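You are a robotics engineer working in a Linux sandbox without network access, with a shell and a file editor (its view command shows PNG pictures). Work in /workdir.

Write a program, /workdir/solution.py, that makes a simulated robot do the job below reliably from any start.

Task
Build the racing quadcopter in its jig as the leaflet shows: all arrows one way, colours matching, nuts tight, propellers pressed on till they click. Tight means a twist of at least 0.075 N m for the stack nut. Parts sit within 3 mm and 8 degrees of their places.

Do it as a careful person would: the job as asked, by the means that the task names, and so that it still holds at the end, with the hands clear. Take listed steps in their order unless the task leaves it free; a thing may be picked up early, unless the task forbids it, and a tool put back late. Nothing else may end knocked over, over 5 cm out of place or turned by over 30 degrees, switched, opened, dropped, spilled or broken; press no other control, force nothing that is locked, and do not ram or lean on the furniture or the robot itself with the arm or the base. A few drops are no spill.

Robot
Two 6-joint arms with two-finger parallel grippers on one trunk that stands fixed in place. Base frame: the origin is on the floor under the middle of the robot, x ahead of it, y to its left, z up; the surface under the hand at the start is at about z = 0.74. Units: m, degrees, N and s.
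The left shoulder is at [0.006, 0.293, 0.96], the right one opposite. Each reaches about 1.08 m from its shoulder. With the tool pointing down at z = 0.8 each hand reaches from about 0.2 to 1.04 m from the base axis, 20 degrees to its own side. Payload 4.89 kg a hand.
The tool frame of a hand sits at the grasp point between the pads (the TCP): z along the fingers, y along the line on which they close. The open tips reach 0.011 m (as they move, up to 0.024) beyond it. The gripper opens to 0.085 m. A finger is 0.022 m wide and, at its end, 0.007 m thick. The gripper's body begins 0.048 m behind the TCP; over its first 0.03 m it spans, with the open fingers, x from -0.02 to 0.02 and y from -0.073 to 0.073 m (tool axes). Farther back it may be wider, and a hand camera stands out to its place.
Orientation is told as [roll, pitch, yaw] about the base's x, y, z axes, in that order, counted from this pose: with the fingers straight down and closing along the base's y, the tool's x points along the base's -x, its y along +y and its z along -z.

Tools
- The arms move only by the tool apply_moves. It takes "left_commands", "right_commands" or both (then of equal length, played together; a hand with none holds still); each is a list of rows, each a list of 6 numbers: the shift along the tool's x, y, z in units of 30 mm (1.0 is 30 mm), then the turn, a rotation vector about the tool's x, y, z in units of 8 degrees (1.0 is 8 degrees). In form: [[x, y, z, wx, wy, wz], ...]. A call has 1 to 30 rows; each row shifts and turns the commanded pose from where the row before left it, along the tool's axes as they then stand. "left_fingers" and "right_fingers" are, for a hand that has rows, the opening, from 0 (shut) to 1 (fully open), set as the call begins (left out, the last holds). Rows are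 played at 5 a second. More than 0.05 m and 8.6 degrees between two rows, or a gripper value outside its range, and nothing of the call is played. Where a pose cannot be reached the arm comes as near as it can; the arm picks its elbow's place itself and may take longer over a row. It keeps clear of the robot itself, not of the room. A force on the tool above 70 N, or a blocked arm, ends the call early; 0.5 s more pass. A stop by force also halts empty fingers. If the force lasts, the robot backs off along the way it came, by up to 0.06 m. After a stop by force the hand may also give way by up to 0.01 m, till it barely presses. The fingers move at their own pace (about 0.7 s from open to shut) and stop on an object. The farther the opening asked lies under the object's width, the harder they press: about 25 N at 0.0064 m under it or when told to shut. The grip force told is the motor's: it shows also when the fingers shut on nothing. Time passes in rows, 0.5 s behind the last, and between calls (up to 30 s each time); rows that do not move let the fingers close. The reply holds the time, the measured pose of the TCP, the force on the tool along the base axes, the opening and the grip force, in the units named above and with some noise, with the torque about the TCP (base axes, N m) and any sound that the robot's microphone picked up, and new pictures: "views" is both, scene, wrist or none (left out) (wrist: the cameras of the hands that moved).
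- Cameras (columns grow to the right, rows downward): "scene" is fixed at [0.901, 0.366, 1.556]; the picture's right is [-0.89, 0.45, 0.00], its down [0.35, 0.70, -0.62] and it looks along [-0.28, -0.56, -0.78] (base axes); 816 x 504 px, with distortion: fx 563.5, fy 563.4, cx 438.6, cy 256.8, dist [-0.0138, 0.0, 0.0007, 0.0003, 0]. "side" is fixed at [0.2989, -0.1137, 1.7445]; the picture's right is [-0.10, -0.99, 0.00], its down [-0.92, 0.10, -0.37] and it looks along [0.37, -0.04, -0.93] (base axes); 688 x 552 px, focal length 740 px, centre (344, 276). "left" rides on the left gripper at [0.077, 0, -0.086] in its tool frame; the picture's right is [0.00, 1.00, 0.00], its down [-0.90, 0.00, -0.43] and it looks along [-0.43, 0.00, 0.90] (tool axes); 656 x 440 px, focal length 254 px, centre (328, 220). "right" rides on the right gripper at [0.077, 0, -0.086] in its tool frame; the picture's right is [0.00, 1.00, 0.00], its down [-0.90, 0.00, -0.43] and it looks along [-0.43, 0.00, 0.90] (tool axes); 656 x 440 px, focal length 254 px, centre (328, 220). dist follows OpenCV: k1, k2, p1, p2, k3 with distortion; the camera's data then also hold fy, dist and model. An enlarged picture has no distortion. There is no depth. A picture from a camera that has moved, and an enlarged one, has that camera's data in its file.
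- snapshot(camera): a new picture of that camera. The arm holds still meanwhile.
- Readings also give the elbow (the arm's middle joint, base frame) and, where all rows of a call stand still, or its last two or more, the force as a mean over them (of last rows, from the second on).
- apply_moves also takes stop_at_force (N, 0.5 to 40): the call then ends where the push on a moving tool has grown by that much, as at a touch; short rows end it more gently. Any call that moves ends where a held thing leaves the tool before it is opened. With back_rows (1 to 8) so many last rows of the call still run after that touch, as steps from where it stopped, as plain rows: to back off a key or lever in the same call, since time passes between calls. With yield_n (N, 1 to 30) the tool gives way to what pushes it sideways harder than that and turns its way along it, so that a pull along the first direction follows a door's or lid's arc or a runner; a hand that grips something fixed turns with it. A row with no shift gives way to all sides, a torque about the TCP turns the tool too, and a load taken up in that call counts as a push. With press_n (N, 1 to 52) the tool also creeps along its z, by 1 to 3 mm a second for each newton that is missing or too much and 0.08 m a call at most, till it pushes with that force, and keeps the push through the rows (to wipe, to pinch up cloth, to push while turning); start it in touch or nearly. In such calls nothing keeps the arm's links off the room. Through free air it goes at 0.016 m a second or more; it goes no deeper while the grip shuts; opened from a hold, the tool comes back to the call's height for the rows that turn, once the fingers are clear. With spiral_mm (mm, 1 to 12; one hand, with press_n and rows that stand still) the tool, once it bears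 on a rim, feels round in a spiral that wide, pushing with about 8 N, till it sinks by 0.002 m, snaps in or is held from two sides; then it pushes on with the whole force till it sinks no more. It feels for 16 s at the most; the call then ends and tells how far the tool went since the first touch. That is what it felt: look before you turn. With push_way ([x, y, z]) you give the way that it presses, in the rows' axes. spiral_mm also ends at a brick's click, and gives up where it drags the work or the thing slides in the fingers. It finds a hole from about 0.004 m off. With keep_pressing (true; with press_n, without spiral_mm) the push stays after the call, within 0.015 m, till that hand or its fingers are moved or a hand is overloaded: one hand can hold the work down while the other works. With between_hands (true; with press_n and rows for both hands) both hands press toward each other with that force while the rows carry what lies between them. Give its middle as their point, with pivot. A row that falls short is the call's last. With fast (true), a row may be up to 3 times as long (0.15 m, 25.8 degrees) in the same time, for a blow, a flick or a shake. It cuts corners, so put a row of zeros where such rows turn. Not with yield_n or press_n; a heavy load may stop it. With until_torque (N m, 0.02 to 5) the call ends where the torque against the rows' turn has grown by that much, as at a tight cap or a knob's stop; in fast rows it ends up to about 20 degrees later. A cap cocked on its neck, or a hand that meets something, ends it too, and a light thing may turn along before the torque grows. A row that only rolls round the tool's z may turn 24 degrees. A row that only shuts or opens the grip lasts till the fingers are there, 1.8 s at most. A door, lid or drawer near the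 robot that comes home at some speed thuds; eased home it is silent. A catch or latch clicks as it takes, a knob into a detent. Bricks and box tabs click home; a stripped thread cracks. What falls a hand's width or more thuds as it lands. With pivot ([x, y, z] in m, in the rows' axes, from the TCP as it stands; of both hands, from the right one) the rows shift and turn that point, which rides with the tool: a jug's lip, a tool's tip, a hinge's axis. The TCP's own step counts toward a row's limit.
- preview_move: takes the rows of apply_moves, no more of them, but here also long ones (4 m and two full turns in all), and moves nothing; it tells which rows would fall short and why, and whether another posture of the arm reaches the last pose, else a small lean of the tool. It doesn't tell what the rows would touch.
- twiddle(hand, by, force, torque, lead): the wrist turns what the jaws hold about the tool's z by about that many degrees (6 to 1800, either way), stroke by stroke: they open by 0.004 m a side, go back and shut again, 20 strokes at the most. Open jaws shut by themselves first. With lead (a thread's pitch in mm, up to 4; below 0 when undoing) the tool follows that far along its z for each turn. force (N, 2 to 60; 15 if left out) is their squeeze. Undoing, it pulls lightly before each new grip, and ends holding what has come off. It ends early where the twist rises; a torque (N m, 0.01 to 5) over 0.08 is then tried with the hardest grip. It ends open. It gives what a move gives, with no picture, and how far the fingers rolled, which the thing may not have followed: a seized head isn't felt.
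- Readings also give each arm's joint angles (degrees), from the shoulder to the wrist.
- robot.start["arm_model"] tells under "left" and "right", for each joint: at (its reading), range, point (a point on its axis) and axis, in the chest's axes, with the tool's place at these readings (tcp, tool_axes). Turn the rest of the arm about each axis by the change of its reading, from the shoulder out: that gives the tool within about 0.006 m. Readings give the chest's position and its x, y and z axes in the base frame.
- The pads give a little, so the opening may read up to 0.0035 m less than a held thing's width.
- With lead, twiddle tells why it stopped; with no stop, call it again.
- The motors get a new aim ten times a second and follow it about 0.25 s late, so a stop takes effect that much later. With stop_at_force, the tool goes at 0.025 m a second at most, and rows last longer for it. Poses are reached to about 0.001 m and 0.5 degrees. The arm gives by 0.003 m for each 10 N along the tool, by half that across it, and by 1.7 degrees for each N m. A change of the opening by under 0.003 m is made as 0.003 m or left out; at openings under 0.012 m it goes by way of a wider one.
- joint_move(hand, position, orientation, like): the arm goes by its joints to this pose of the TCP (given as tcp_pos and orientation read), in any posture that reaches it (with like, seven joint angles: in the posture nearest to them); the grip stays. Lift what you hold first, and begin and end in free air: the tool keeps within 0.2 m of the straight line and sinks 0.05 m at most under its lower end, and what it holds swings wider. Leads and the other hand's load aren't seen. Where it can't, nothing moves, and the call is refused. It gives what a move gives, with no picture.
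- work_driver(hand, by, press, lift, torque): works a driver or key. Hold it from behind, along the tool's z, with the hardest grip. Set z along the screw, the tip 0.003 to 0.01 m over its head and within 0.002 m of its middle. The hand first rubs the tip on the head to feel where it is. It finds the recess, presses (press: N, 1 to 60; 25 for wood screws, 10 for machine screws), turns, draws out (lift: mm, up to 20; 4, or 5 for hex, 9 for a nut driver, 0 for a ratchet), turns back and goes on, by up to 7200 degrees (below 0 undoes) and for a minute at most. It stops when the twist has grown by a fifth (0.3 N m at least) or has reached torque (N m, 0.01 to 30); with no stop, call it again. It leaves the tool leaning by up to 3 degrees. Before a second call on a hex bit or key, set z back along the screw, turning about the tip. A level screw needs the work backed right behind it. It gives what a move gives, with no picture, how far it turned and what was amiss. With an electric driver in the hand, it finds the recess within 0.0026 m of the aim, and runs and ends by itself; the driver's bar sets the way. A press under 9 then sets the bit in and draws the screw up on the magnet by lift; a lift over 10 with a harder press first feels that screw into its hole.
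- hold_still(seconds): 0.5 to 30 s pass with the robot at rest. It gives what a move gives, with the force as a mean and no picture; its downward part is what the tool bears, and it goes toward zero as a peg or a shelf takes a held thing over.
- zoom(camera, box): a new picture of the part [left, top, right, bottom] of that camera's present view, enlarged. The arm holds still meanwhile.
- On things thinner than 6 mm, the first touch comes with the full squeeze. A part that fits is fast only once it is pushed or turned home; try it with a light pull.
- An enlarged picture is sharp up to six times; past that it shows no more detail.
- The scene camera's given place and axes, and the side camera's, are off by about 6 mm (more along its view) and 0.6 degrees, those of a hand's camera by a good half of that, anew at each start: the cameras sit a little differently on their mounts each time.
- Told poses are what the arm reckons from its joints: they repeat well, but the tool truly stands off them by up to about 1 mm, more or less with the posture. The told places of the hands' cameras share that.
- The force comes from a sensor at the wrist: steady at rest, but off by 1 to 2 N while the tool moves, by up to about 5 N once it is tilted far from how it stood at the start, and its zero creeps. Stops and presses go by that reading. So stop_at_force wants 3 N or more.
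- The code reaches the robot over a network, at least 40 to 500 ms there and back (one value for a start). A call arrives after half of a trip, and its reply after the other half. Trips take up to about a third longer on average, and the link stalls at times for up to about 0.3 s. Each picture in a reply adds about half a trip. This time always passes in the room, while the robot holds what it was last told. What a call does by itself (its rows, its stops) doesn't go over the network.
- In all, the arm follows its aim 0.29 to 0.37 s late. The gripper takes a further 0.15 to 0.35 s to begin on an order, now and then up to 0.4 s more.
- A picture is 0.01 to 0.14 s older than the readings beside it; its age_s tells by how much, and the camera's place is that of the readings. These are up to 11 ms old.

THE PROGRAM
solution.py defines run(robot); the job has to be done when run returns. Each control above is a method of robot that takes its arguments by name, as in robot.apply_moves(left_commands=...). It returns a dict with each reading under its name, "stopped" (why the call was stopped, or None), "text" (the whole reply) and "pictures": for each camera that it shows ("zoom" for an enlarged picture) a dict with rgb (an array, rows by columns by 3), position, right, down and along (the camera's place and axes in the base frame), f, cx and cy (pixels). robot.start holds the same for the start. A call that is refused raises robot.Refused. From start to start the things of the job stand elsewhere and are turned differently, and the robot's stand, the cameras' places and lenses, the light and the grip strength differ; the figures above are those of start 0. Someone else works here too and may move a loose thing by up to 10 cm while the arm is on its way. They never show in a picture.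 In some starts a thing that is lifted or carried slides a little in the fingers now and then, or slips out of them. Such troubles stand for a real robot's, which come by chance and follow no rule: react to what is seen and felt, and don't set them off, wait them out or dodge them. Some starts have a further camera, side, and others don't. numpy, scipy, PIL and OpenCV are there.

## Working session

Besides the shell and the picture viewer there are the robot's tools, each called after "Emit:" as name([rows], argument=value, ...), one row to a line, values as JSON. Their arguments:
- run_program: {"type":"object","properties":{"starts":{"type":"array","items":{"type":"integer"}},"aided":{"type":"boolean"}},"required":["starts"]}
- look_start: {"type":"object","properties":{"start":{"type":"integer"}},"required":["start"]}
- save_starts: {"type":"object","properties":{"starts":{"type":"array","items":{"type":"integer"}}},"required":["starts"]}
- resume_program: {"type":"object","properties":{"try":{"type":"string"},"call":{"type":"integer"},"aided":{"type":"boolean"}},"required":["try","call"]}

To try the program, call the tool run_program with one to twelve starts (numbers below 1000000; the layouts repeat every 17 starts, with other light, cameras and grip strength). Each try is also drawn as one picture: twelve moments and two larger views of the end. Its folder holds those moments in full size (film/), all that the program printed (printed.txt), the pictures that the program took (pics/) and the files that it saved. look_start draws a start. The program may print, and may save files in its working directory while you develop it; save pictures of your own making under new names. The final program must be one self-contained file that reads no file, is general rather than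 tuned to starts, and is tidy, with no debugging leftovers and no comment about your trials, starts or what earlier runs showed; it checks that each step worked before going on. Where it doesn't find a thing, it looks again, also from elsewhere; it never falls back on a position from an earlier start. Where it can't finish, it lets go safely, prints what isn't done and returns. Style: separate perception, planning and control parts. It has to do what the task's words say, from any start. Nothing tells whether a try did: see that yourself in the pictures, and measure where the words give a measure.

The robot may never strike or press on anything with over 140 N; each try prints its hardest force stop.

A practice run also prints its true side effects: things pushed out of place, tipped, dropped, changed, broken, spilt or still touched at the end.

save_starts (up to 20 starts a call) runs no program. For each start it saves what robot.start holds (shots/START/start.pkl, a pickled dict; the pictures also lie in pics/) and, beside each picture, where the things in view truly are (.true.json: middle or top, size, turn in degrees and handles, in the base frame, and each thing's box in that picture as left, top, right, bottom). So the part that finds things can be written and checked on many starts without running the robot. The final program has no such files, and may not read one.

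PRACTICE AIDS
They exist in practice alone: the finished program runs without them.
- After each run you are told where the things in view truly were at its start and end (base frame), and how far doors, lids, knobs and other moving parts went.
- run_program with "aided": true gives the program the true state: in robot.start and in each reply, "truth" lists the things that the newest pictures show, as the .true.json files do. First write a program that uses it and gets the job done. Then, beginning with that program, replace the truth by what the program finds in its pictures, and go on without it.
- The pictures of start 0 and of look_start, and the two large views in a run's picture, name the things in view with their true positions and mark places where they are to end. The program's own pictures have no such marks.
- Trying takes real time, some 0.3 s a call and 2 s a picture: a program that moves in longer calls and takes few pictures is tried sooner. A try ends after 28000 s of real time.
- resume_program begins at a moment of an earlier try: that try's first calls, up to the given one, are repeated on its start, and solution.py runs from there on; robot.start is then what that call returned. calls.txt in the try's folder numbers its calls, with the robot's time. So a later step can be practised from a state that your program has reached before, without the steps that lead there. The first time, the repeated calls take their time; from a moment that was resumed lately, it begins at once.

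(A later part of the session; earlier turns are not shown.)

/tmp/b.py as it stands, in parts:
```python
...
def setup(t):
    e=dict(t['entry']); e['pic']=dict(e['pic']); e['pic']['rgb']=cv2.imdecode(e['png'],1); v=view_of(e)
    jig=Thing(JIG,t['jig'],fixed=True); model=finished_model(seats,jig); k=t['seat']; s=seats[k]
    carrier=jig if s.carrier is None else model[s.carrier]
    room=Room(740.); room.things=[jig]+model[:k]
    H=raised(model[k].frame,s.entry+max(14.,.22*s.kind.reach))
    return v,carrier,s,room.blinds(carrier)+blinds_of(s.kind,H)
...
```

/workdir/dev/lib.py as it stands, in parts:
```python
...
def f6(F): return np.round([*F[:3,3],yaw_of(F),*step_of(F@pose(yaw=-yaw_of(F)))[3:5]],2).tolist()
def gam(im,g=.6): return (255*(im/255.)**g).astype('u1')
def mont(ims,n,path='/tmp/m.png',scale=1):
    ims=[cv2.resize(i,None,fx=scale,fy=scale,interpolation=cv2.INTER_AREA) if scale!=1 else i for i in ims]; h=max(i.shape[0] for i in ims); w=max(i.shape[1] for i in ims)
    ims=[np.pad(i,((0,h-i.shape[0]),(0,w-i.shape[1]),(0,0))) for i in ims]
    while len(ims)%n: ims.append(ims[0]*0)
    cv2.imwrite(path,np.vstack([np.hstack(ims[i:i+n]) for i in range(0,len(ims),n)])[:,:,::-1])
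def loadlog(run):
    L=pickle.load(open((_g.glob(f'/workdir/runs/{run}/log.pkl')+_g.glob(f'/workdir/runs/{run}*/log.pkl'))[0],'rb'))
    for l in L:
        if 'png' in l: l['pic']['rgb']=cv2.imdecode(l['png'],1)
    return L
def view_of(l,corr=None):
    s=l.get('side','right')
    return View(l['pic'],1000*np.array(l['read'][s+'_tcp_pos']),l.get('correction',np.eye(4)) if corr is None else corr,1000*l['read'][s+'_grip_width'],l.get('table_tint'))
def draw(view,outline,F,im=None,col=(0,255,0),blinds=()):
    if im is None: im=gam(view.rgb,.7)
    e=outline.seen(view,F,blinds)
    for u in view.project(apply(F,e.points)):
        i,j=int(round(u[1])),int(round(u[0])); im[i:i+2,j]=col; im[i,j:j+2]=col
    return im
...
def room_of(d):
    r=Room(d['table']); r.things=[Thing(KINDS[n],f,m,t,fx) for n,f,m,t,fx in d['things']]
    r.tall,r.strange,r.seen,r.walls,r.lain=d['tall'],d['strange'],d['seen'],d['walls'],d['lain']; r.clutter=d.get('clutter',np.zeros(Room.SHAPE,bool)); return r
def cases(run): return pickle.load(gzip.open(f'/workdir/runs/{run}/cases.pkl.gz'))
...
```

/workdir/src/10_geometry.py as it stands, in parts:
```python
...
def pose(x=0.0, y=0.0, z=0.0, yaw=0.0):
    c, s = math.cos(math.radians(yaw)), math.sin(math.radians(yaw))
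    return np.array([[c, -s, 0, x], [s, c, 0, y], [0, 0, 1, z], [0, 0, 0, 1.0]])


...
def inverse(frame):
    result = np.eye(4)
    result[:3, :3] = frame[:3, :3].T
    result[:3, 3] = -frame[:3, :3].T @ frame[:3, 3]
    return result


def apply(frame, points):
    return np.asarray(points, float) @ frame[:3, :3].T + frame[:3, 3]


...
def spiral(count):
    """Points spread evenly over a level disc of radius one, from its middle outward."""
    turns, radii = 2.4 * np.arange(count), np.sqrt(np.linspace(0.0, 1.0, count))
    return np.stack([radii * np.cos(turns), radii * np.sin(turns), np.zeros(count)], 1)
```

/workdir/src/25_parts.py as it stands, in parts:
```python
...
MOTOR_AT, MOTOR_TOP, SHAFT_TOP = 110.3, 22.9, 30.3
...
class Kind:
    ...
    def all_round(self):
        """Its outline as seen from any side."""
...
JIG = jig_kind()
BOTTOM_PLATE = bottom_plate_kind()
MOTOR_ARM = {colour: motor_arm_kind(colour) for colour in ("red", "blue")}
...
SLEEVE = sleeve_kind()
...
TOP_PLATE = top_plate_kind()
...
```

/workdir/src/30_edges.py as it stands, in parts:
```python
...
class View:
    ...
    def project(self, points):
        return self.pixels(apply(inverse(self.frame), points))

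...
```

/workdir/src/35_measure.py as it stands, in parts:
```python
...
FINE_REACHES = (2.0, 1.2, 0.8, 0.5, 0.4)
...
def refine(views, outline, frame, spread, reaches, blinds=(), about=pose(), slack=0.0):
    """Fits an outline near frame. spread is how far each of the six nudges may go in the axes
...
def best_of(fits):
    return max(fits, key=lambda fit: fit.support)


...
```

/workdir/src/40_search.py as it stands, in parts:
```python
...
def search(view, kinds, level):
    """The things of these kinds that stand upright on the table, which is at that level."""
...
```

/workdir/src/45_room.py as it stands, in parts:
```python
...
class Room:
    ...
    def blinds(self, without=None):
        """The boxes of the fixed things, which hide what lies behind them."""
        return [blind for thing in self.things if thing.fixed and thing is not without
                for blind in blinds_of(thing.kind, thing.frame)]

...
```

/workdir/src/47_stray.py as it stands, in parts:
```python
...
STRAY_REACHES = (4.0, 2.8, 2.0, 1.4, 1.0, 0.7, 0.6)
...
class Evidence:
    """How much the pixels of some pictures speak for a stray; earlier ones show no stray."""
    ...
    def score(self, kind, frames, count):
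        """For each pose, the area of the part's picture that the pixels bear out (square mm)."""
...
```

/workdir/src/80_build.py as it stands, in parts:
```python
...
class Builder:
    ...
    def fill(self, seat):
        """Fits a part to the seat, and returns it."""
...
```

View /tmp/m.png

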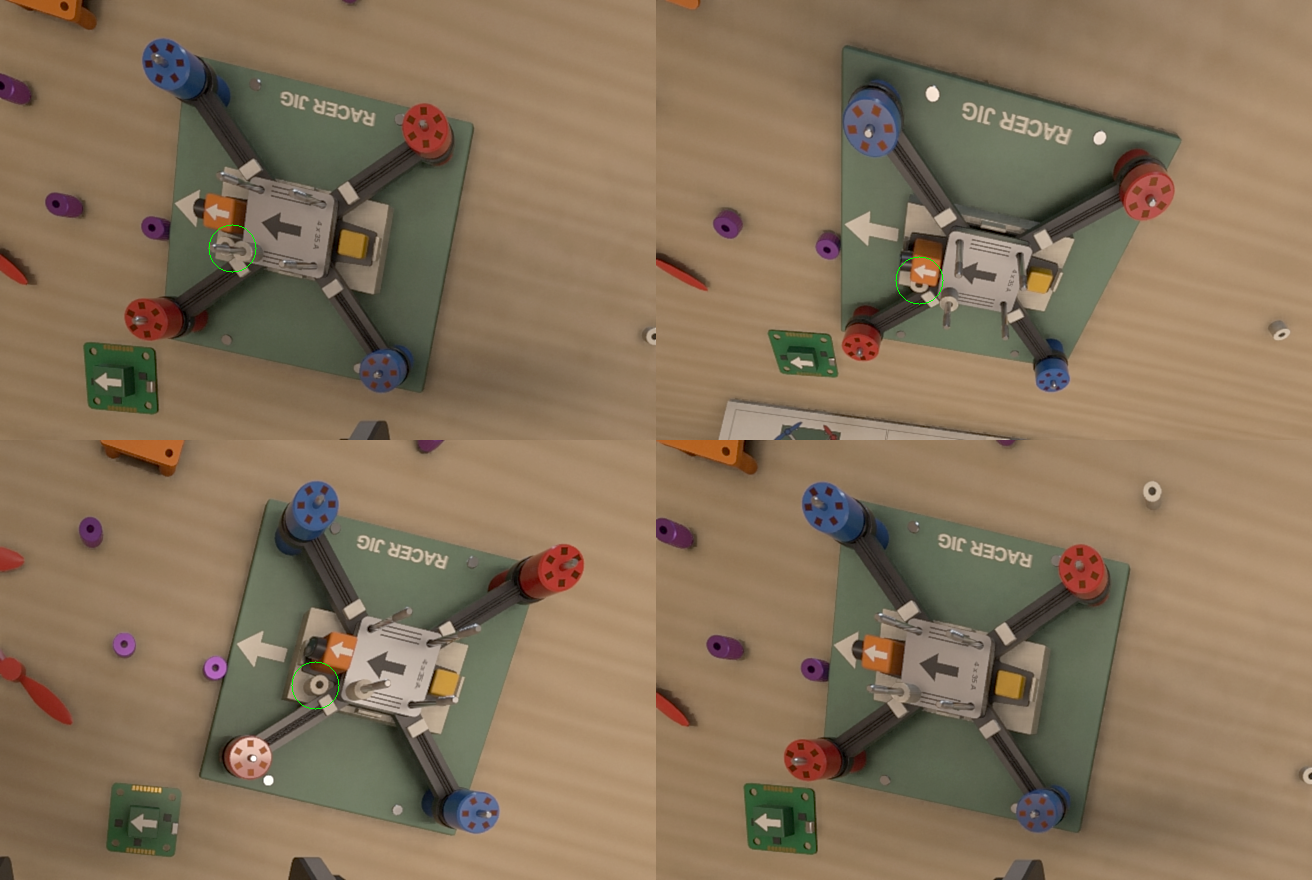

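```bash
cd /workdir; cat > /tmp/a.py <<'E'
exec(open('/workdir/dev/lib.py').read())
L=loadlog('030_start60')
C,P=cases('030_start60')
r=room_of(C[-1]['room'])
pl=[t for t in r.things if t.kind is BOTTOM_PLATE][0]
ims=[]
for i in (277,270):
    v=view_of(L[i])
    held=v.hand@pose(z=-27)
    bl=r.blinds(pl)
    im=draw(v,BOTTOM_PLATE.outline,pl.frame,blinds=bl)
    ims.append(im)
    ims.append(draw(v,TOP_PLATE.outline,[t for t in r.things if t.kind is TOP_PLATE][0].frame))
mont(ims,2)
E
python3 /tmp/a.py; sed -n 1,156p src/30_edges.py | grep -n "def " ; cat src/35_measure.py; grep -n "def bottom_plate" -A42 src/25_parts.py; grep -n "def top_plate" -A24 src/25_parts.py
```

```text
8:    def __init__(self, picture, grasp_point, correction, opening, table_tint):
22:    def blurred(self, sigma):
28:    def field(self, sigma):
34:    def pixels(self, in_camera):
37:    def project(self, points):
40:    def on_level(self, pixels, z):
47:    def density(self, point):
51:    def shows(self, points, blinds=(), border=3.0):
66:    def sample(self, pixels, sigma=0.7):
76:def edge_strength(inner, outer, shade):
87:def seek_edges(view, pixels, normals, shade, reach):
108:def image_edges(view, edges, frame):
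119:def fit_edges(sightings, frames, spread, reaches):
# ======================================================================================
# Perception: measuring a thing's pose, and calibrating a hand's camera
# ======================================================================================

FINE_REACHES = (2.0, 1.2, 0.8, 0.5, 0.4)

# share is how much of the outline met edges, support by how many points that outweighs the rest.
Fit = namedtuple("Fit", "frame share support")


def refine(views, outline, frame, spread, reaches, blinds=(), about=pose(), slack=0.0):
    """Fits an outline near frame. spread is how far each of the six nudges may go in the axes
    about, which are given in the outline's, and slack how far the views may disagree."""
    spread = np.concatenate([spread, np.full(2 * len(views), slack)])
    free = np.flatnonzero(spread)
    starts = [inverse(view.frame) @ frame @ about for view in views]

    def steps(values):
        step = np.zeros(len(spread))
        step[free] = values
        return nudge(step[:6]) @ inverse(about), step[6:].reshape(-1, 2)

    def frames(values):
        change, shifts = steps(values)
        return [pose(*shift) @ start @ change for start, shift in zip(starts, shifts)]

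    sightings = [Sighting(view, outline, blinds) for view in views]
    values, met = fit_edges(sightings, frames, spread[free], reaches)
    support = int(met.sum() - 1.5 * (~met).sum())
    return Fit(frame @ about @ steps(values)[0], float(met.mean()), support)


def best_of(fits):
    return max(fits, key=lambda fit: fit.support)


def calibrate(views, jig_frame):
    """Fits the camera's true place on its hand, and the jig's pose, to several views of the jig."""
    def jig_at(values):
        return jig_frame @ pose(*values[6:])

    def frames(values):
        return [inverse(view.hand @ CAMERA @ nudge(values[:6])) @ jig_at(values) for view in views]

    sightings = [Sighting(view, JIG.outline, ()) for view in views]
    spread = [5, 5, 5, 0.7, 0.7, 0.7, 8, 8, 0.01, 2]
    values, met = fit_edges(sightings, frames, spread, (9, 7, 5, 3, 2, 1.2, 0.8, 0.6))
    return nudge(values[:6]), jig_at(values), float(met.mean())
177:def bottom_plate_kind():
178-    rim = [[(-25, -27), (25, -27)], [(27, -25), (27, -15)], [(28, -13.8), (40, -12.8)]]
179-    pieces = [moved(chain(corners, 0.0, 2.6), pose(yaw=turn))
180-              for corners in rim for turn in (0, 180)]
181-    pieces += [moved(chain([(27, 15), (27, 25)], 0.0, 2.6), pose(yaw=turn)) for turn in (0, 180)]
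182-    pieces += [chain([(-28, 13.8), (-51, 12)], 0.0, 2.6), chain([(-52, 11), (-52, -11)], 0.0, 2.6),
183-               arrow(32.0, 39.8, 46.5, 2.0, 5.4, 25.2, LIGHTER, gap=1.0),
184-               rectangle(30.2, 47.4, 10.2, 25.0, side=FAR, trim=2.0),
185-               rectangle(-47.9, -32.9, 7.8, 11.1, side=FAR, trim=2.0)]
186-    pieces += [circle(x, y, SCREW_TOP, 1.52, count=16) for x, y in SCREWS]
187-    rods = [(x, y, *rod) for x, y in SCREWS for rod in ((2.25, 8.0, 40.0), (2.43, 40.5, 51.0))]
188-    solids = [block(-27, 27, 27, 0, 2.6), block(-52, 52, 13, 0, 2.6),
189-              block(29.5, 48, 10.6, 2.6, 25.2), block(48, 55, 6.5, 8, 21),
190-              block(-48, -32.5, 8, 2.6, 11.2),
191-              *(drum(x, y, 2.2, 2.6, SCREW_TOP) for x, y in SCREWS)]
192-    return Kind("bottom plate", "grey", Outline(pieces, rods), solids, symmetry=360,
193-                grip=Grip(39.0, 21.0, 9.0, (0, 180)),
194-                holds=pinches(39.0, 16.0, 21.0, (0, 180)) + pinches(0.0, 1.3, 54.0, (0, 180))
195-                + pinches(0.0, 1.3, 54.0, (90, -90), (-20.0, 20.0)))
196-
197-
198-def motor_face():
199-    mark = patch(9.3, 0, 1.96, 1.96, MOTOR_TOP, EITHER, gap=1.0)
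200-    marks = [moved(mark, pose(MOTOR_AT, 0, 0, turn)) for turn in range(0, 360, 60)]
201-    return joined([*marks, circle(MOTOR_AT, 0, MOTOR_TOP, 13.1, side=FAR, count=48)])
202-
203-
204-def motor_arm_kind(colour):
205-    foot = circle(MOTOR_AT, 0, 0.0, 14.8, side=NEAR, count=48)
206-    pieces = [circle(12.7, 0, 4.7, 2.5), circle(28.3, 0, 4.7, 2.5), motor_face(),
207-              chain([(92, 7.5), (9.3, 7.5), (1.8, 0), (9.3, -7.5), (92, -7.5)], 0.0, 4.7),
208-              rectangle(41.2, 49.0, 6.3, 8.1, LIGHTER, gap=1.2),
209-              picked(foot, foot.points[:, 0] > 99)]
210-    solids = [block(4, 100, 7.5, 0, 4.7), block(41, 49, 6.3, 4.7, 8.1),
211-              drum(MOTOR_AT, 0, 14.8, 0, MOTOR_TOP), drum(MOTOR_AT, 0, 2, MOTOR_TOP, SHAFT_TOP)]
212-    return Kind(f"{colour} motor arm", colour, Outline(pieces), solids, symmetry=360,
213-                grip=Grip(MOTOR_AT, 28.0, 8.5, ANY_TURN),
214-                holds=pinches(MOTOR_AT, 15.0, 28.0, ANY_TURN)
215-                + pinches(70.0, 2.3, 15.0, (0, 180), (-9, 9)) + flat_pinches(4.7, (64.0, 80.0)),
216-                underside=bores([(12.7, 0), (28.3, 0)], 2.5))
217-
218-
219-def speed_controller_kind():
242:def top_plate_kind():
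243-    pieces = [circle(x, y, 15.1, 2.7, DARKER) for x, y in SCREWS]
244-    pieces += [arrow(-14.1, 1.4, 14.3, 3.78, 10.3, 15.1, LIGHTER),
245-               rectangle(-27.05, 27.05, 27.05, 15.1, side=FAR, trim=4.0)]
246-    return Kind("top plate", "orange", Outline(pieces), [board(0, 15.1)], symmetry=360,
247-                grip=Grip(0.0, 54.0, 2.0, SQUARE_TURNS),
248-                holds=pinches(0.0, 12.0, 54.0, SQUARE_TURNS, ALONG_EDGE),
249-                underside=bores(SCREWS, 2.7) + bores(SCREWS, 5.6),
250-                body=[board(12.2, 15.1), *(drum(x, y, 5.8, 0, 12.2) for x, y in SCREWS)])
251-
252-
253-def sleeve_kind():
254-    pieces = [circle(0, 0, 12.0, 2.75, DARKER, count=32),
255-              circle(0, 0, 11.9, 6.05, side=FAR, count=32),
256-              circle(0, 0, 0.1, 6.15, side=NEAR, count=24)]
257-    return Kind("spacer sleeve", "grey", Outline(pieces, [(0, 0, 6.2, 1.0, 11.0)]),
258-                [drum(0, 0, 6.2, 0, 12)], symmetry=0, grip=Grip(0.0, 12.4, 1.8, ANY_TURN),
259-                holds=pinches(0.0, 6.0, 12.4, ANY_TURN) + flat_pinches(12.0),
260-                underside=bores([(0, 0)], 2.75, DARKER, 32))
261-
262-
263-def nut_kind():
264-    pieces = [circle(0, 0, 13.0, 2.73, DARKER, count=32),
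265-              circle(0, 0, 13.0, 7.62, side=FAR, count=40),
266-              circle(0, 0, 2.8, 7.8, side=NEAR, count=24)]
```

View /tmp/m.png

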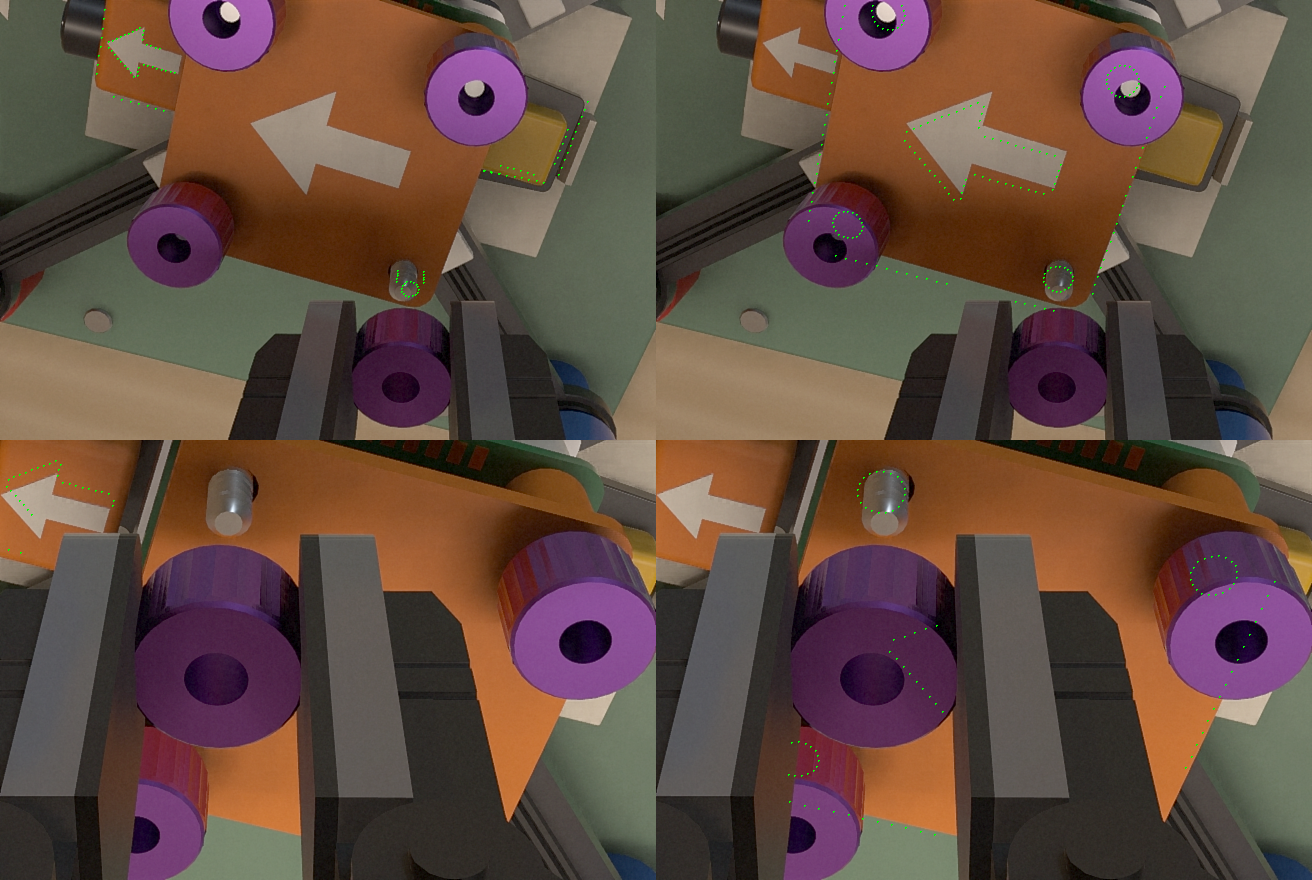

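```bash
cd /workdir; cat src/20_outline.py; sed -n 76,156p src/30_edges.py; cat > /tmp/a.py <<'E'
exec(open('/workdir/dev/lib.py').read())
L=loadlog('030_start60')
C,P=cases('030_start60')
r=room_of(C[-1]['room'])
for pics in ((265,266,267),(272,273,274),(279,280,281)):
    vs=[view_of(L[i]) for i in pics]; print(pics)
    for t in r.things:
        if t.fixed and (t.kind in (TOP_PLATE,JIG) or t.kind in MOTOR_ARM.values()):
            f=refine(vs,t.kind.outline,t.frame,[2,2,2,2,2,2],(4,3,*FINE_REACHES),r.blinds(t),slack=0.3)
            print('  ',t.kind.name,f6(f.frame),round(f.share,2), apply(f.frame,[MOTOR_AT,0,MOTOR_TOP]).round(1) if 'arm' in t.kind.name else '')
E
python3 /tmp/a.py
```

```text
# ======================================================================================
# Outlines: the edges of a thing that show in a picture
# ======================================================================================

LIGHTER, EITHER, DARKER = 1, 0, -1      # the inside of an edge, against its outside
NEAR, ALWAYS, FAR = 1, 0, -1            # on which side of the thing an edge shows, seen from above
ABOVE, BELOW = 2, -2                    # edges on a face that is seen from above, or from below
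FAINT_EDGE = 0.025

Edges = namedtuple("Edges", "points tangents shade side")


def edges_of(points, tangents, shade, side):
    count = len(points)
    return Edges(np.asarray(points, float), unit(np.asarray(tangents, float)),
                 np.full(count, float(shade)), np.full(count, float(side)))


def joined(pieces):
    return Edges(*(np.concatenate(column) for column in zip(*pieces)))


def line(start, end, shade=EITHER, side=ABOVE, gap=2.0):
    """A straight edge, with the inside on its left."""
    start, end = np.asarray(start, float), np.asarray(end, float)
    count = max(2, round(np.linalg.norm(end - start) / gap))
    points = start + np.outer((np.arange(count) + 1.0) / (count + 1.0), end - start)
    return edges_of(points, np.tile(end - start, (count, 1)), shade, side)


def polygon(corners, z, shade=EITHER, side=ABOVE, gap=2.0):
    return joined([line((*a, z), (*b, z), shade, side, gap)
                   for a, b in zip(corners, [*corners[1:], corners[0]])])


def rectangle(x0, x1, half_width, z, shade=EITHER, side=ABOVE, gap=2.0, trim=0.0):
    y = half_width
    ends = [((x0 + trim, -y), (x1 - trim, -y)), ((x1, trim - y), (x1, y - trim)),
            ((x1 - trim, y), (x0 + trim, y)), ((x0, y - trim), (x0, trim - y))]
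    return joined([line((*a, z), (*b, z), shade, side, gap) for a, b in ends])


def arrow(tail, neck, tip, shaft, head, z, shade, gap=1.5):
    return polygon([(tail, -shaft), (neck, -shaft), (neck, -head), (tip, 0), (neck, head),
                    (neck, shaft), (tail, shaft)], z, shade, gap=gap)


def circle(x, y, z, radius, shade=EITHER, side=ABOVE, count=20):
    turn = (np.arange(count) + 0.5) * 2 * np.pi / count
    c, s, zero = np.cos(turn), np.sin(turn), np.zeros(count)
    return edges_of(np.stack([x + radius * c, y + radius * s, z + zero], 1),
                    np.stack([-s, c, zero], 1), shade, side)


def moved(edges, frame):
    return edges._replace(points=apply(frame, edges.points),
                          tangents=edges.tangents @ frame[:3, :3].T)


def chain(corners, foot, top, gap=2.0):
    """The edges of an upright wall: its foot where it faces the camera, else its top."""
    return joined([line((*a, z), (*b, z), side=side, gap=gap)
                   for a, b in zip(corners, corners[1:]) for z, side in ((foot, NEAR), (top, FAR))])


def picked(edges, which):
    return Edges(*(column[which] for column in edges))


class Outline:
    """Fixed edges, and upright rods (x, y, radius, foot, top) whose edges move with the view.

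    With a shape, the edges that the thing itself hides are left out."""

    def __init__(self, pieces, rods=(), shape=None):
        self.edges, self.rods, self.shape = joined(pieces), list(rods), shape

    def seen(self, view, frame, blinds=()):
        """The edges that the view shows of a thing at frame."""
        eye = apply(inverse(frame), view.frame[:3, 3])
        pieces = [self.edges]
        for x, y, radius, foot, top in self.rods:
            dy, dx = radius * unit(np.array([eye[0] - x, y - eye[1]]))
            pieces.append(line((x + dx, y + dy, foot), (x + dx, y + dy, top), side=ALWAYS, gap=1.0))
            pieces.append(line((x - dx, y - dy, top), (x - dx, y - dy, foot), side=ALWAYS, gap=1.0))
        edges = joined(pieces)
        to_eye = unit(eye - edges.points)
        facing = (to_eye * np.cross(edges.tangents, [0.0, 0.0, 1.0])).sum(1) * np.sign(to_eye[:, 2])
        keep = np.where(np.abs(edges.side) == ABOVE, to_eye[:, 2] * edges.side > 0.4,
                        (edges.side == ALWAYS) | (facing * edges.side > 0.05))
        if self.shape:
            rays = edges.points + np.geomspace(1.0, 60.0, 14)[:, None, None] * to_eye
            keep &= self.shape(rays).min(0) > -0.3
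        return picked(edges, keep & view.shows(apply(frame, edges.points), blinds))
def edge_strength(inner, outer, shade):
    """The contrast between the colours on an edge's two sides; shade tells the lighter side."""
    level = 0.5 * (inner + outer).mean(-1) + 25.0
    change = (inner - outer) / level[..., None]
    light = change.mean(-1)
    tint = inner / (inner.mean(-1, keepdims=True) + 12.0) \
        - outer / (outer.mean(-1, keepdims=True) + 12.0)
    strength = np.sqrt(light ** 2 + 0.5 * (tint ** 2).sum(-1))
    return np.where(light * shade < 0, 0.0, strength)


def seek_edges(view, pixels, normals, shade, reach):
    """For each pixel, how far along its normal the best edge lies, and how strong that is."""
    step = max(0.75, reach / 7.0)
    count = max(3, math.ceil(reach / step))
    offsets = step * np.arange(-count - 2, count + 3)
    tangents = normals[:, ::-1] * [1, -1]
    line = pixels[:, None] + offsets[None, :, None] * normals[:, None]
    profile = sum(view.sample(line + along * step * tangents[:, None], step)
                  for along in (-3.0, -1.5, 0.0, 1.5, 3.0)) / 5.0
    strength = edge_strength(profile[:, :-2], profile[:, 2:], shade[:, None])
    before, middle, after = strength[:, :-2], strength[:, 1:-1], strength[:, 2:]
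    offsets = offsets[2:-2]
    merit = np.sqrt(middle) * (1.0 - 0.5 * (offsets / offsets[-1]) ** 2)
    best = np.where((middle >= before) & (middle >= after), merit, 0.0).argmax(1)
    rows = np.arange(len(pixels))
    a, b, c = before[rows, best], middle[rows, best], after[rows, best]
    peak = (b >= a) & (b >= c)
    between = np.where(peak, 0.5 * (c - a) / np.maximum(2 * b - a - c, 1e-6), 0.0)
    return offsets[best] + step * between, np.where(peak, b, 0.0)


def image_edges(view, edges, frame):
    """The pixels and outward normals of edges that stand at frame in the camera's axes."""
    points = apply(frame, edges.points)
    pixels = view.pixels(points)
    tangents = unit(view.pixels(points + 0.1 * edges.tangents @ frame[:3, :3].T) - pixels)
    return pixels, tangents[:, ::-1] * [-1, 1]


Sighting = namedtuple("Sighting", "view outline blinds")


def fit_edges(sightings, frames, spread, reaches):
    """Finds the parameters with which each sighting's outline lies on its picture's edges.

    frames(parameters) gives each outline's pose in its camera's axes. The parameters are
    expected within spread of zero; reaches are the widths of the search, round by round (mm).
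    Returns the parameters, and for each point of the outlines whether it met an edge."""
    spread = np.asarray(spread, float)
    values = np.zeros(len(spread))
    met = np.zeros(1, bool)
    for reach in reaches:
        now = frames(values)
        varied = [frames(values + 1e-3 * row) for row in np.eye(len(values))]
        slopes, gaps, trust, fine = [], [], [], []
        for index, (view, outline, blinds) in enumerate(sightings):
            edges = outline.seen(view, view.frame @ now[index], blinds)
            if len(edges.points) < 4:
                continue
            pixels, normals = image_edges(view, edges, now[index])
            density = view.f / np.median(apply(now[index], edges.points)[:, 2])
            gap, strength = seek_edges(view, pixels, normals, edges.shade, reach * density)
            slope = [((view.pixels(apply(other[index], edges.points)) - pixels) * normals).sum(1)
                     for other in varied]
            slopes.append(np.stack(slope, 1) / 1e-3 / density)
            gaps.append(gap / density)
            trust.append(np.clip((strength - FAINT_EDGE) / (3 * FAINT_EDGE), 0.0, 1.0))
            fine.append(np.full(len(gap), max(0.2 * reaches[-1], 0.5 / density)))
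        if not gaps:
            return values, np.zeros(1, bool)
        slopes, gaps, trust, fine = map(np.concatenate, (slopes, gaps, trust, fine))
        change = np.zeros(len(values))
        for scale in (0.6, 0.4, 0.25, 0.15, 0.15):
            noise = np.maximum(scale * reach, fine)
            weight = trust / (1.0 + ((gaps - slopes @ change) / noise) ** 2) ** 2 / noise ** 2 / 3
            normal = slopes.T @ (slopes * weight[:, None]) + np.diag(spread ** -2.0)
            change = np.linalg.solve(normal, slopes.T @ (weight * gaps) - values / spread ** 2)
        values = values + change
        met = (np.abs(gaps - slopes @ change) < 3.2 * fine) & (trust > 0.1)
    return values, met
(265, 266, 267)
   jig [666.15, -280.87, 741.06, -103.04, 0.1, -0.56] 0.9 
   red motor arm [666.17, -280.36, 766.28, -59.29, 0.26, -0.87] 0.96 [ 722.1 -375.3  789.6]
   blue motor arm [665.61, -280.72, 765.24, -148.55, -0.28, -0.11] 0.97 [ 571.5 -338.2  788.2]
   red motor arm [665.08, -281.09, 766.52, 120.79, 0.21, -0.65] 0.85 [ 608.4 -186.4  789.1]
   blue motor arm [665.41, -280.82, 765.55, 32.54, 0.03, -0.84] 0.94 [ 758.1 -221.5  789.8]
   top plate [665.86, -280.21, 792.78, -103.12, 0.18, -0.85] 0.9 
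(272, 273, 274)
   jig [666.08, -280.53, 740.39, -103.02, 0.17, -0.44] 0.88 
   red motor arm [663.32, -281.42, 765.3, -57.17, -0.54, 2.21] 0.6 [ 724.  -373.9  786.8]
   blue motor arm [665.24, -280.31, 765.15, -148.45, -0.29, -0.19] 0.97 [ 571.2 -337.9  788. ]
   red motor arm [664.89, -281.47, 766.1, 120.77, 0.12, -0.77] 0.84 [ 608.2 -186.7  788.4]
   blue motor arm [665.36, -281.15, 765.16, 32.54, 0.01, -0.97] 0.95 [ 757.9 -221.8  789.6]
   top plate [665.39, -280.46, 792.65, -104.02, 0.33, -0.45] 0.79 
(279, 280, 281)
   jig [666.39, -280.89, 741.18, -103.01, 0.14, -0.55] 0.88 
   red motor arm [666.54, -280.51, 764.62, -59.38, -0.37, -1.48] 0.8 [ 722.1 -375.3  789.6]
   blue motor arm [666.28, -280.6, 764.13, -148.47, -0.59, -0.12] 0.84 [ 572.2 -338.   787.4]
   red motor arm [664.13, -281.81, 763.15, 120.96, -0.19, -0.4] 0.7 [ 607.2 -187.1  785.3]
   blue motor arm [666.28, -281.31, 765.25, 32.54, 0.12, -0.99] 0.94 [ 758.9 -222.   789.9]
   top plate [666.03, -280.92, 792.89, -103.76, -0.03, -0.11] 0.68 
```

```bash
cd /workdir; cat dev/t_target.py | head -50; for r in runs/030_* runs/029_* runs/028_*; do echo -n "$r: "; grep "^TARGET bottom" $r/trace.txt | python3 -c "
import sys,re
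z=0;o=[]
for l in sys.stdin:
    v=eval(re.search(r'\[.*?\]',l).group()); z+=v[2]; o.append('%.1f'%z)
print(' '.join(o),end=' | ')"; grep "^DEPTH stack" $r/trace.txt | sed 's/.*\[//' | cut -d, -f3 | tr '\n' ' '; echo; done
```

```text
"""extract the TARGET pictures of the runs into /tmp/targets.pkl"""
exec(open('/workdir/dev/lib.py').read())
import re,ast,os
seats=leaflet_seats(); out=[]
for d in sorted(_g.glob('/workdir/runs/02[5-9]_*')+_g.glob('/workdir/runs/03*_*')):
    if not os.path.exists(d+'/log.pkl'): continue
    T=open(d+'/trace.txt').read().splitlines()
    L=pickle.load(open(d+'/log.pkl','rb'))
    jig=None;pic=None;n=0;held=None
    for i,l in enumerate(T):
        m=re.search(r' pic(\d+) ',l)
        if m: pic=int(m[1])
        if l.startswith('CALIB right'):
            v=ast.literal_eval(l[l.rindex('['):]); jig=pose(*v[:4])
        if l.startswith('TARGET'):
            hk=re.match(r'HELD (.*?) \[',T[i-1])[1]
            m=re.match(r'TARGET (.*?) (\[.*\]) share ([\d.]+) sup (-?\d+)',l)
            dep=next((x for x in T[i+1:i+14] if x.startswith(('DEPTH','HELD','SLIP'))),'')
            dz=ast.literal_eval(dep[dep.index('['):])[2] if dep.startswith('DEPTH') else None
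            # which seat: the nearest of that kind to the hand
            e=L[pic]; hp=1000*np.array(e['read']['right_tcp_pos'])
            model=finished_model(seats,Thing(JIG,jig))
            k=min((k for k,s in enumerate(seats) if s.kind.name==hk),key=lambda k:np.hypot(*(apply(model[k].frame,[seats[k].kind.grip.x,0,0])-hp)[:2]))
            e=dict(e); e['read']={a:e['read'][a] for a in ('right_tcp_pos','right_grip_width')}
            out.append(dict(run=d.split('/')[-1],line=i,pic=pic,seat=k,jig=jig,entry=e,change=ast.literal_eval(m[2]),share=float(m[3]),sup=int(m[4]),dz=dz))
pickle.dump(out,open('/tmp/targets.pkl','wb')); print(len(out))
runs/030_start60: 0.1 0.2 0.3 0.3 0.6 0.5 0.5 0.8 0.8 0.8 0.6 0.8 0.9 1.2 1.2 1.2 |  3.69  3.33  3.25  5.38 
runs/030_start73: 0.2 0.2 0.3 0.3 0.3 0.3 | 
runs/030_start74: 0.1 0.3 0.4 0.5 0.6 0.9 1.0 0.9 0.8 0.8 0.9 0.9 0.8 0.7 0.5 |  3.69  4.37  4.37  4.32 
runs/030_start75: 0.2 0.2 0.4 0.4 0.4 0.4 0.8 0.8 0.5 0.2 0.2 0.2 0.1 0.1 0.1 |  4.02  4.39  4.45  4.2 
runs/029_start60: 0.1 0.0 -0.1 -0.1 -0.1 -0.1 -0.1 -0.1 -0.1 -0.1 -0.1 -0.1 -0.0 -0.0 -0.0 | 
runs/029_start69: 0.1 | 
runs/029_start71: 0.2 0.2 0.3 0.1 0.1 0.5 0.6 0.6 0.6 0.3 0.3 0.4 0.4 0.4 0.4 |  4.52  4.97  4.3  4.44 
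runs/029_start72:  | 
runs/028_start42: -0.0 0.0 0.1 0.2 0.2 0.7 0.9 0.8 0.6 0.7 0.7 0.6 0.7 0.8 0.7 |  4.7  4.4  4.3  4.31 
runs/028_start48: 0.1 0.2 0.2 0.2 0.2 0.6 0.5 0.5 0.3 0.3 0.3 0.3 0.2 0.2 0.1 |  4.42  4.53  4.09  4.48 
runs/028_start49: 0.1 0.0 0.0 0.0 0.0 0.4 0.6 0.2 0.1 0.1 0.1 0.1 0.1 0.2 0.1 |  4.16  4.37  4.25  4.6 
runs/028_start50: 0.1 0.2 0.2 0.3 0.3 0.7 0.9 0.7 0.5 0.3 0.3 0.5 0.4 0.4 0.3 |  3.96  4.2  4.28  4.27 
```

```bash
cd /workdir; cat /tmp/b.py; echo ------; cat /tmp/e.py; grep -n "SCREW_TOP\b.*=" src/25_parts.py | head -3; export OMP_NUM_THREADS=1; python3 dev/t_target.py
```

```text
exec(open('/workdir/dev/lib.py').read())
T=pickle.load(open('/tmp/targets.pkl','rb')); seats=leaflet_seats()
def setup(t):
    e=dict(t['entry']); e['pic']=dict(e['pic']); e['pic']['rgb']=cv2.imdecode(e['png'],1); v=view_of(e)
    jig=Thing(JIG,t['jig'],fixed=True); model=finished_model(seats,jig); k=t['seat']; s=seats[k]
    carrier=jig if s.carrier is None else model[s.carrier]
    room=Room(740.); room.things=[jig]+model[:k]
    H=raised(model[k].frame,s.entry+max(14.,.22*s.kind.reach))
    return v,carrier,s,room.blinds(carrier)+blinds_of(s.kind,H)
if __name__=='__main__':
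  import collections
  last={}
  for t in T:
    if t['seat']==0 or t['seat']>16: continue
    v,c,s,bl=setup(t); ab=pose(*s.frame[:3,3])
    if t['run']=='029_start60' and t['line']>230: continue
    fits=[refine([v],c.kind.outline,c.frame@pose(dx,dy),[1,1,.3,0,0,.7],FINE_REACHES,bl,ab) for dx in (-2,0,2) for dy in (-2,0,2)]
    b=best_of(fits)
    one=refine([v],c.kind.outline,c.frame,[2,2,.3,0,0,1],(4,3)+FINE_REACHES,bl,ab)
    scr=apply(inverse(b.frame)@one.frame,[(x,y,SCREW_TOP) for x,y in SCREWS])-[(x,y,SCREW_TOP) for x,y in SCREWS]
    d=np.linalg.norm(scr[:,:2],axis=1).max()
    flag=b.share-t['share']>0.06 or d>0.3
    t['best']=b
    if flag: print(t['run'],t['pic'],'seat',t['seat'],'run',t['share'],t['sup'],'dz',t['dz'],'| best %.2f %d'%(b.share,b.support),f6(inverse(c.frame)@b.frame)[:4],'| wide %.2f %d d=%.2f'%(one.share,one.support,d))
------
exec(open('/tmp/b.py').read().split("if __name__")[0])
import collections
R=collections.defaultdict(list)
for t in T:
    if t['seat']==0 or t['seat']>15: continue
    if t['run']=='029_start60' and t['line']>230: continue
    v,c,s,bl=setup(t); ab=pose(*s.frame[:3,3])
    fits=[refine([v],c.kind.outline,c.frame@pose(dx,dy),[1.5,1.5,.3,0,0,.7],FINE_REACHES,bl,ab) for dx in (-1.6,0,1.6) for dy in (-1.6,0,1.6)]
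    b=best_of(fits); at=lambda f:(inverse(c.frame)@f.frame@ab)[:2,3]-ab[:2,3]
    others=[f.support for f in fits if np.hypot(*(at(f)-at(b)))>0.5]
    R[s.kind.name.replace('red ','').replace('blue ','')].append((t['share'],b.share,b.support,max(others,default=-99),np.hypot(*at(b)),len(others)))
for k,r in R.items():
    r=np.array(r); print(k,len(r),'old share',np.percentile(r[:,0],[0,10,50]),'new',np.percentile(r[:,1],[0,10,50]),'sup',np.percentile(r[:,2],[0,10,50]),'margin',np.percentile(r[:,2]-r[:,3],[0,10,50]),'off',np.percentile(r[:,4],[50,90,100]),'astray',np.percentile(r[:,5],[50,90,100]))
7:SCREW_TOP = 52.6
186:    pieces += [circle(x, y, SCREW_TOP, 1.52, count=16) for x, y in SCREWS]
330
```

```bash
cd /workdir; export OMP_NUM_THREADS=1 OPENBLAS_NUM_THREADS=1; cat > /tmp/f.py <<'E'
exec(open('/tmp/b.py').read().split("if __name__")[0])
import collections
R=collections.defaultdict(list)
for t in T:
    if t['seat']==0: continue
    if t['run']=='029_start60' and t['line']>230: continue
    if t['share']<0.5: continue
    v,c,s,bl=setup(t); ab=pose(*s.frame[:3,3]); row=[]
    for sz in (0,0.3,1.5):
        fits=[refine([v],c.kind.outline,c.frame@pose(*o),[1,1,sz,0,0,.7],FINE_REACHES,bl,ab) for o in 2.5*spiral(10)]
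        b=best_of(fits); row+=[b.share,(inverse(c.frame)@b.frame)[2,3]]
        if sz==0: b0=b
        row+=[np.hypot(*(apply(b.frame,s.frame[:3,3])-apply(b0.frame,s.frame[:3,3]))[:2])]
    R[s.kind.name.replace('red ','').replace('blue ','')].append(row)
for k,r in R.items():
    r=np.array(r); print(k,len(r),'share0',np.percentile(r[:,0],[0,10,50]),'.3',np.percentile(r[:,3],[0,10,50]),'1.5',np.percentile(r[:,6],[0,10,50]),'z',np.percentile(r[:,7],[0,10,50,90,100]),'dxy',np.percentile(r[:,8],[50,90,100]))
E
time python3 /tmp/f.py
```

```text
motor arm 68 share0 [0.81 0.89 0.93] .3 [0.81 0.88 0.93] 1.5 [0.81 0.89 0.93] z [-0.47  0.37  0.77  1.08  1.26] dxy [0.09 0.32 1.11]
speed controller 17 share0 [0.   0.   0.77] .3 [0.   0.   0.76] 1.5 [0.  0.  0.8] z [-0.42 -0.03  0.23  0.94  1.17] dxy [0.06 0.13 0.2 ]
spacer sleeve 61 share0 [0.74 0.8  0.88] .3 [0.79 0.87 0.93] 1.5 [0.82 0.89 0.94] z [-0.33  0.48  0.8   1.13  1.43] dxy [0.27 0.51 2.09]
flight controller 15 share0 [0.   0.72 0.76] .3 [0.   0.75 0.79] 1.5 [0.   0.7  0.83] z [-0.1   0.07  0.35  0.81  1.02] dxy [0.1  0.59 0.92]
top plate 15 share0 [0.   0.28 0.81] .3 [0.   0.29 0.8 ] 1.5 [0.   0.3  0.81] z [-0.75 -0.2   0.    1.05  1.51] dxy [0.05 0.54 1.99]
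stack nut 60 share0 [0.58 0.79 0.87] .3 [0.6  0.82 0.87] 1.5 [0.81 0.84 0.89] z [-0.68 -0.23  0.38  0.77  1.59] dxy [0.19 0.42 0.91]
propeller 53 share0 [0.63 0.7  0.89] .3 [0.65 0.73 0.89] 1.5 [0.62 0.73 0.88] z [-1.64 -0.44  0.46  1.14  2.14] dxy [0.39 0.89 1.24]
real	3m22.608s
user	3m22.044s
sys	0m0.516s
```

```bash
cd /workdir; export OMP_NUM_THREADS=1 OPENBLAS_NUM_THREADS=1; cat dev/t_cases.py; cat > /tmp/a.py <<'E'
exec(open('/workdir/dev/lib.py').read())
def note(*a): print(*[x if not isinstance(x,Fit) else 'share %.2f sup %d'%x[1:] for x in a])
L=loadlog('030_start73'); C,P=cases('030_start73')
c=C[5]; r=room_of(c['room']); vs=[view_of(L[i]) for i in c['pics']]; es=[view_of(L[i]) for i in c['ref']]
ev=Evidence(r,vs,es)
F=pose(725,-326,762.5)
fit=refine(vs,SLEEVE.all_round,F,[1.5,1.5,1.5,20,20,0],STRAY_REACHES,r.blinds(),pose(*SLEEVE.centre),.7); print(f6(fit.frame),fit[1:],ev.fill(SLEEVE,fit.frame),ev.score(SLEEVE,fit.frame[None],600),len(SLEEVE.all_round.edges.points)*3)
for th in (1.5,1.0,0.6,0.3):
    across, heights = np.arange(-170, 170, 3.0), r.table + np.arange(3.0, 110.0, 3.0)
    places=np.stack(np.meshgrid(c['middle'][0]+across,c['middle'][1]+across,heights),-1).reshape(-1,3)
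    s=sum(v for _,v in ev.votes(places)); p=places[s>th]; print(th,len(p),(np.linalg.norm(p-[725,-326,768],axis=1)<8).sum())
ims=[]
for v,votes,roof in ev.layers:
    u=v.project(np.array([725,-326,768.])).astype(int); sl=np.s_[u[1]-50:u[1]+50,u[0]-50:u[0]+50]
    ims+=[gam(v.rgb,.7)[sl],np.dstack([np.uint8(127+127*votes[sl])]*3),np.dstack([np.uint8(np.clip((roof[sl]-740)*4,0,255))]*3)]
mont(ims,3,scale=2.5)
E
python3 /tmp/a.py
```

```text
"""t_cases.py PATTERN RUNS: reruns locate on the saved cases whose kind matches"""
exec(open('/workdir/dev/lib.py').read())
import re
OUT=[]
def note(tag,name,txt=None,fit=None): OUT.append(f'{re.sub(r"[.][0-9]*([],])",r"\1",txt)} s {fit.share:.2f}')
pat=sys.argv[1]
for run in sys.argv[2:]:
    run,_,only=run.partition(':')
    C,P=cases(run); L=None
    for i,c in enumerate(C):
        if not re.search(pat,c['kind']) or (only and str(i) not in only.split(',')): continue
        L=L or loadlog(run); OUT.clear(); t0=time.time()
        r=locate(room_of(c['room']),KINDS[c['kind']],[view_of(L[p]) for p in c['pics']],c['ref'] and [view_of(L[p]) for p in c['ref']],c['middle'],c['half'],c.get('seats',()))
        print(run[4:],i,c['kind'][:14],'jig' if c['ref'] else 'tab','OK' if r else '--',*OUT,f'{time.time()-t0:.0f}s',flush=True)
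[724.23, -326.8, 762.75, 0.0, -3.13, -0.24] (0.8780487804878049, 114) 0.03207281637007813 [2.77] 384
1.5 5 3
1.0 20 8
0.6 77 32
0.3 86 33
```

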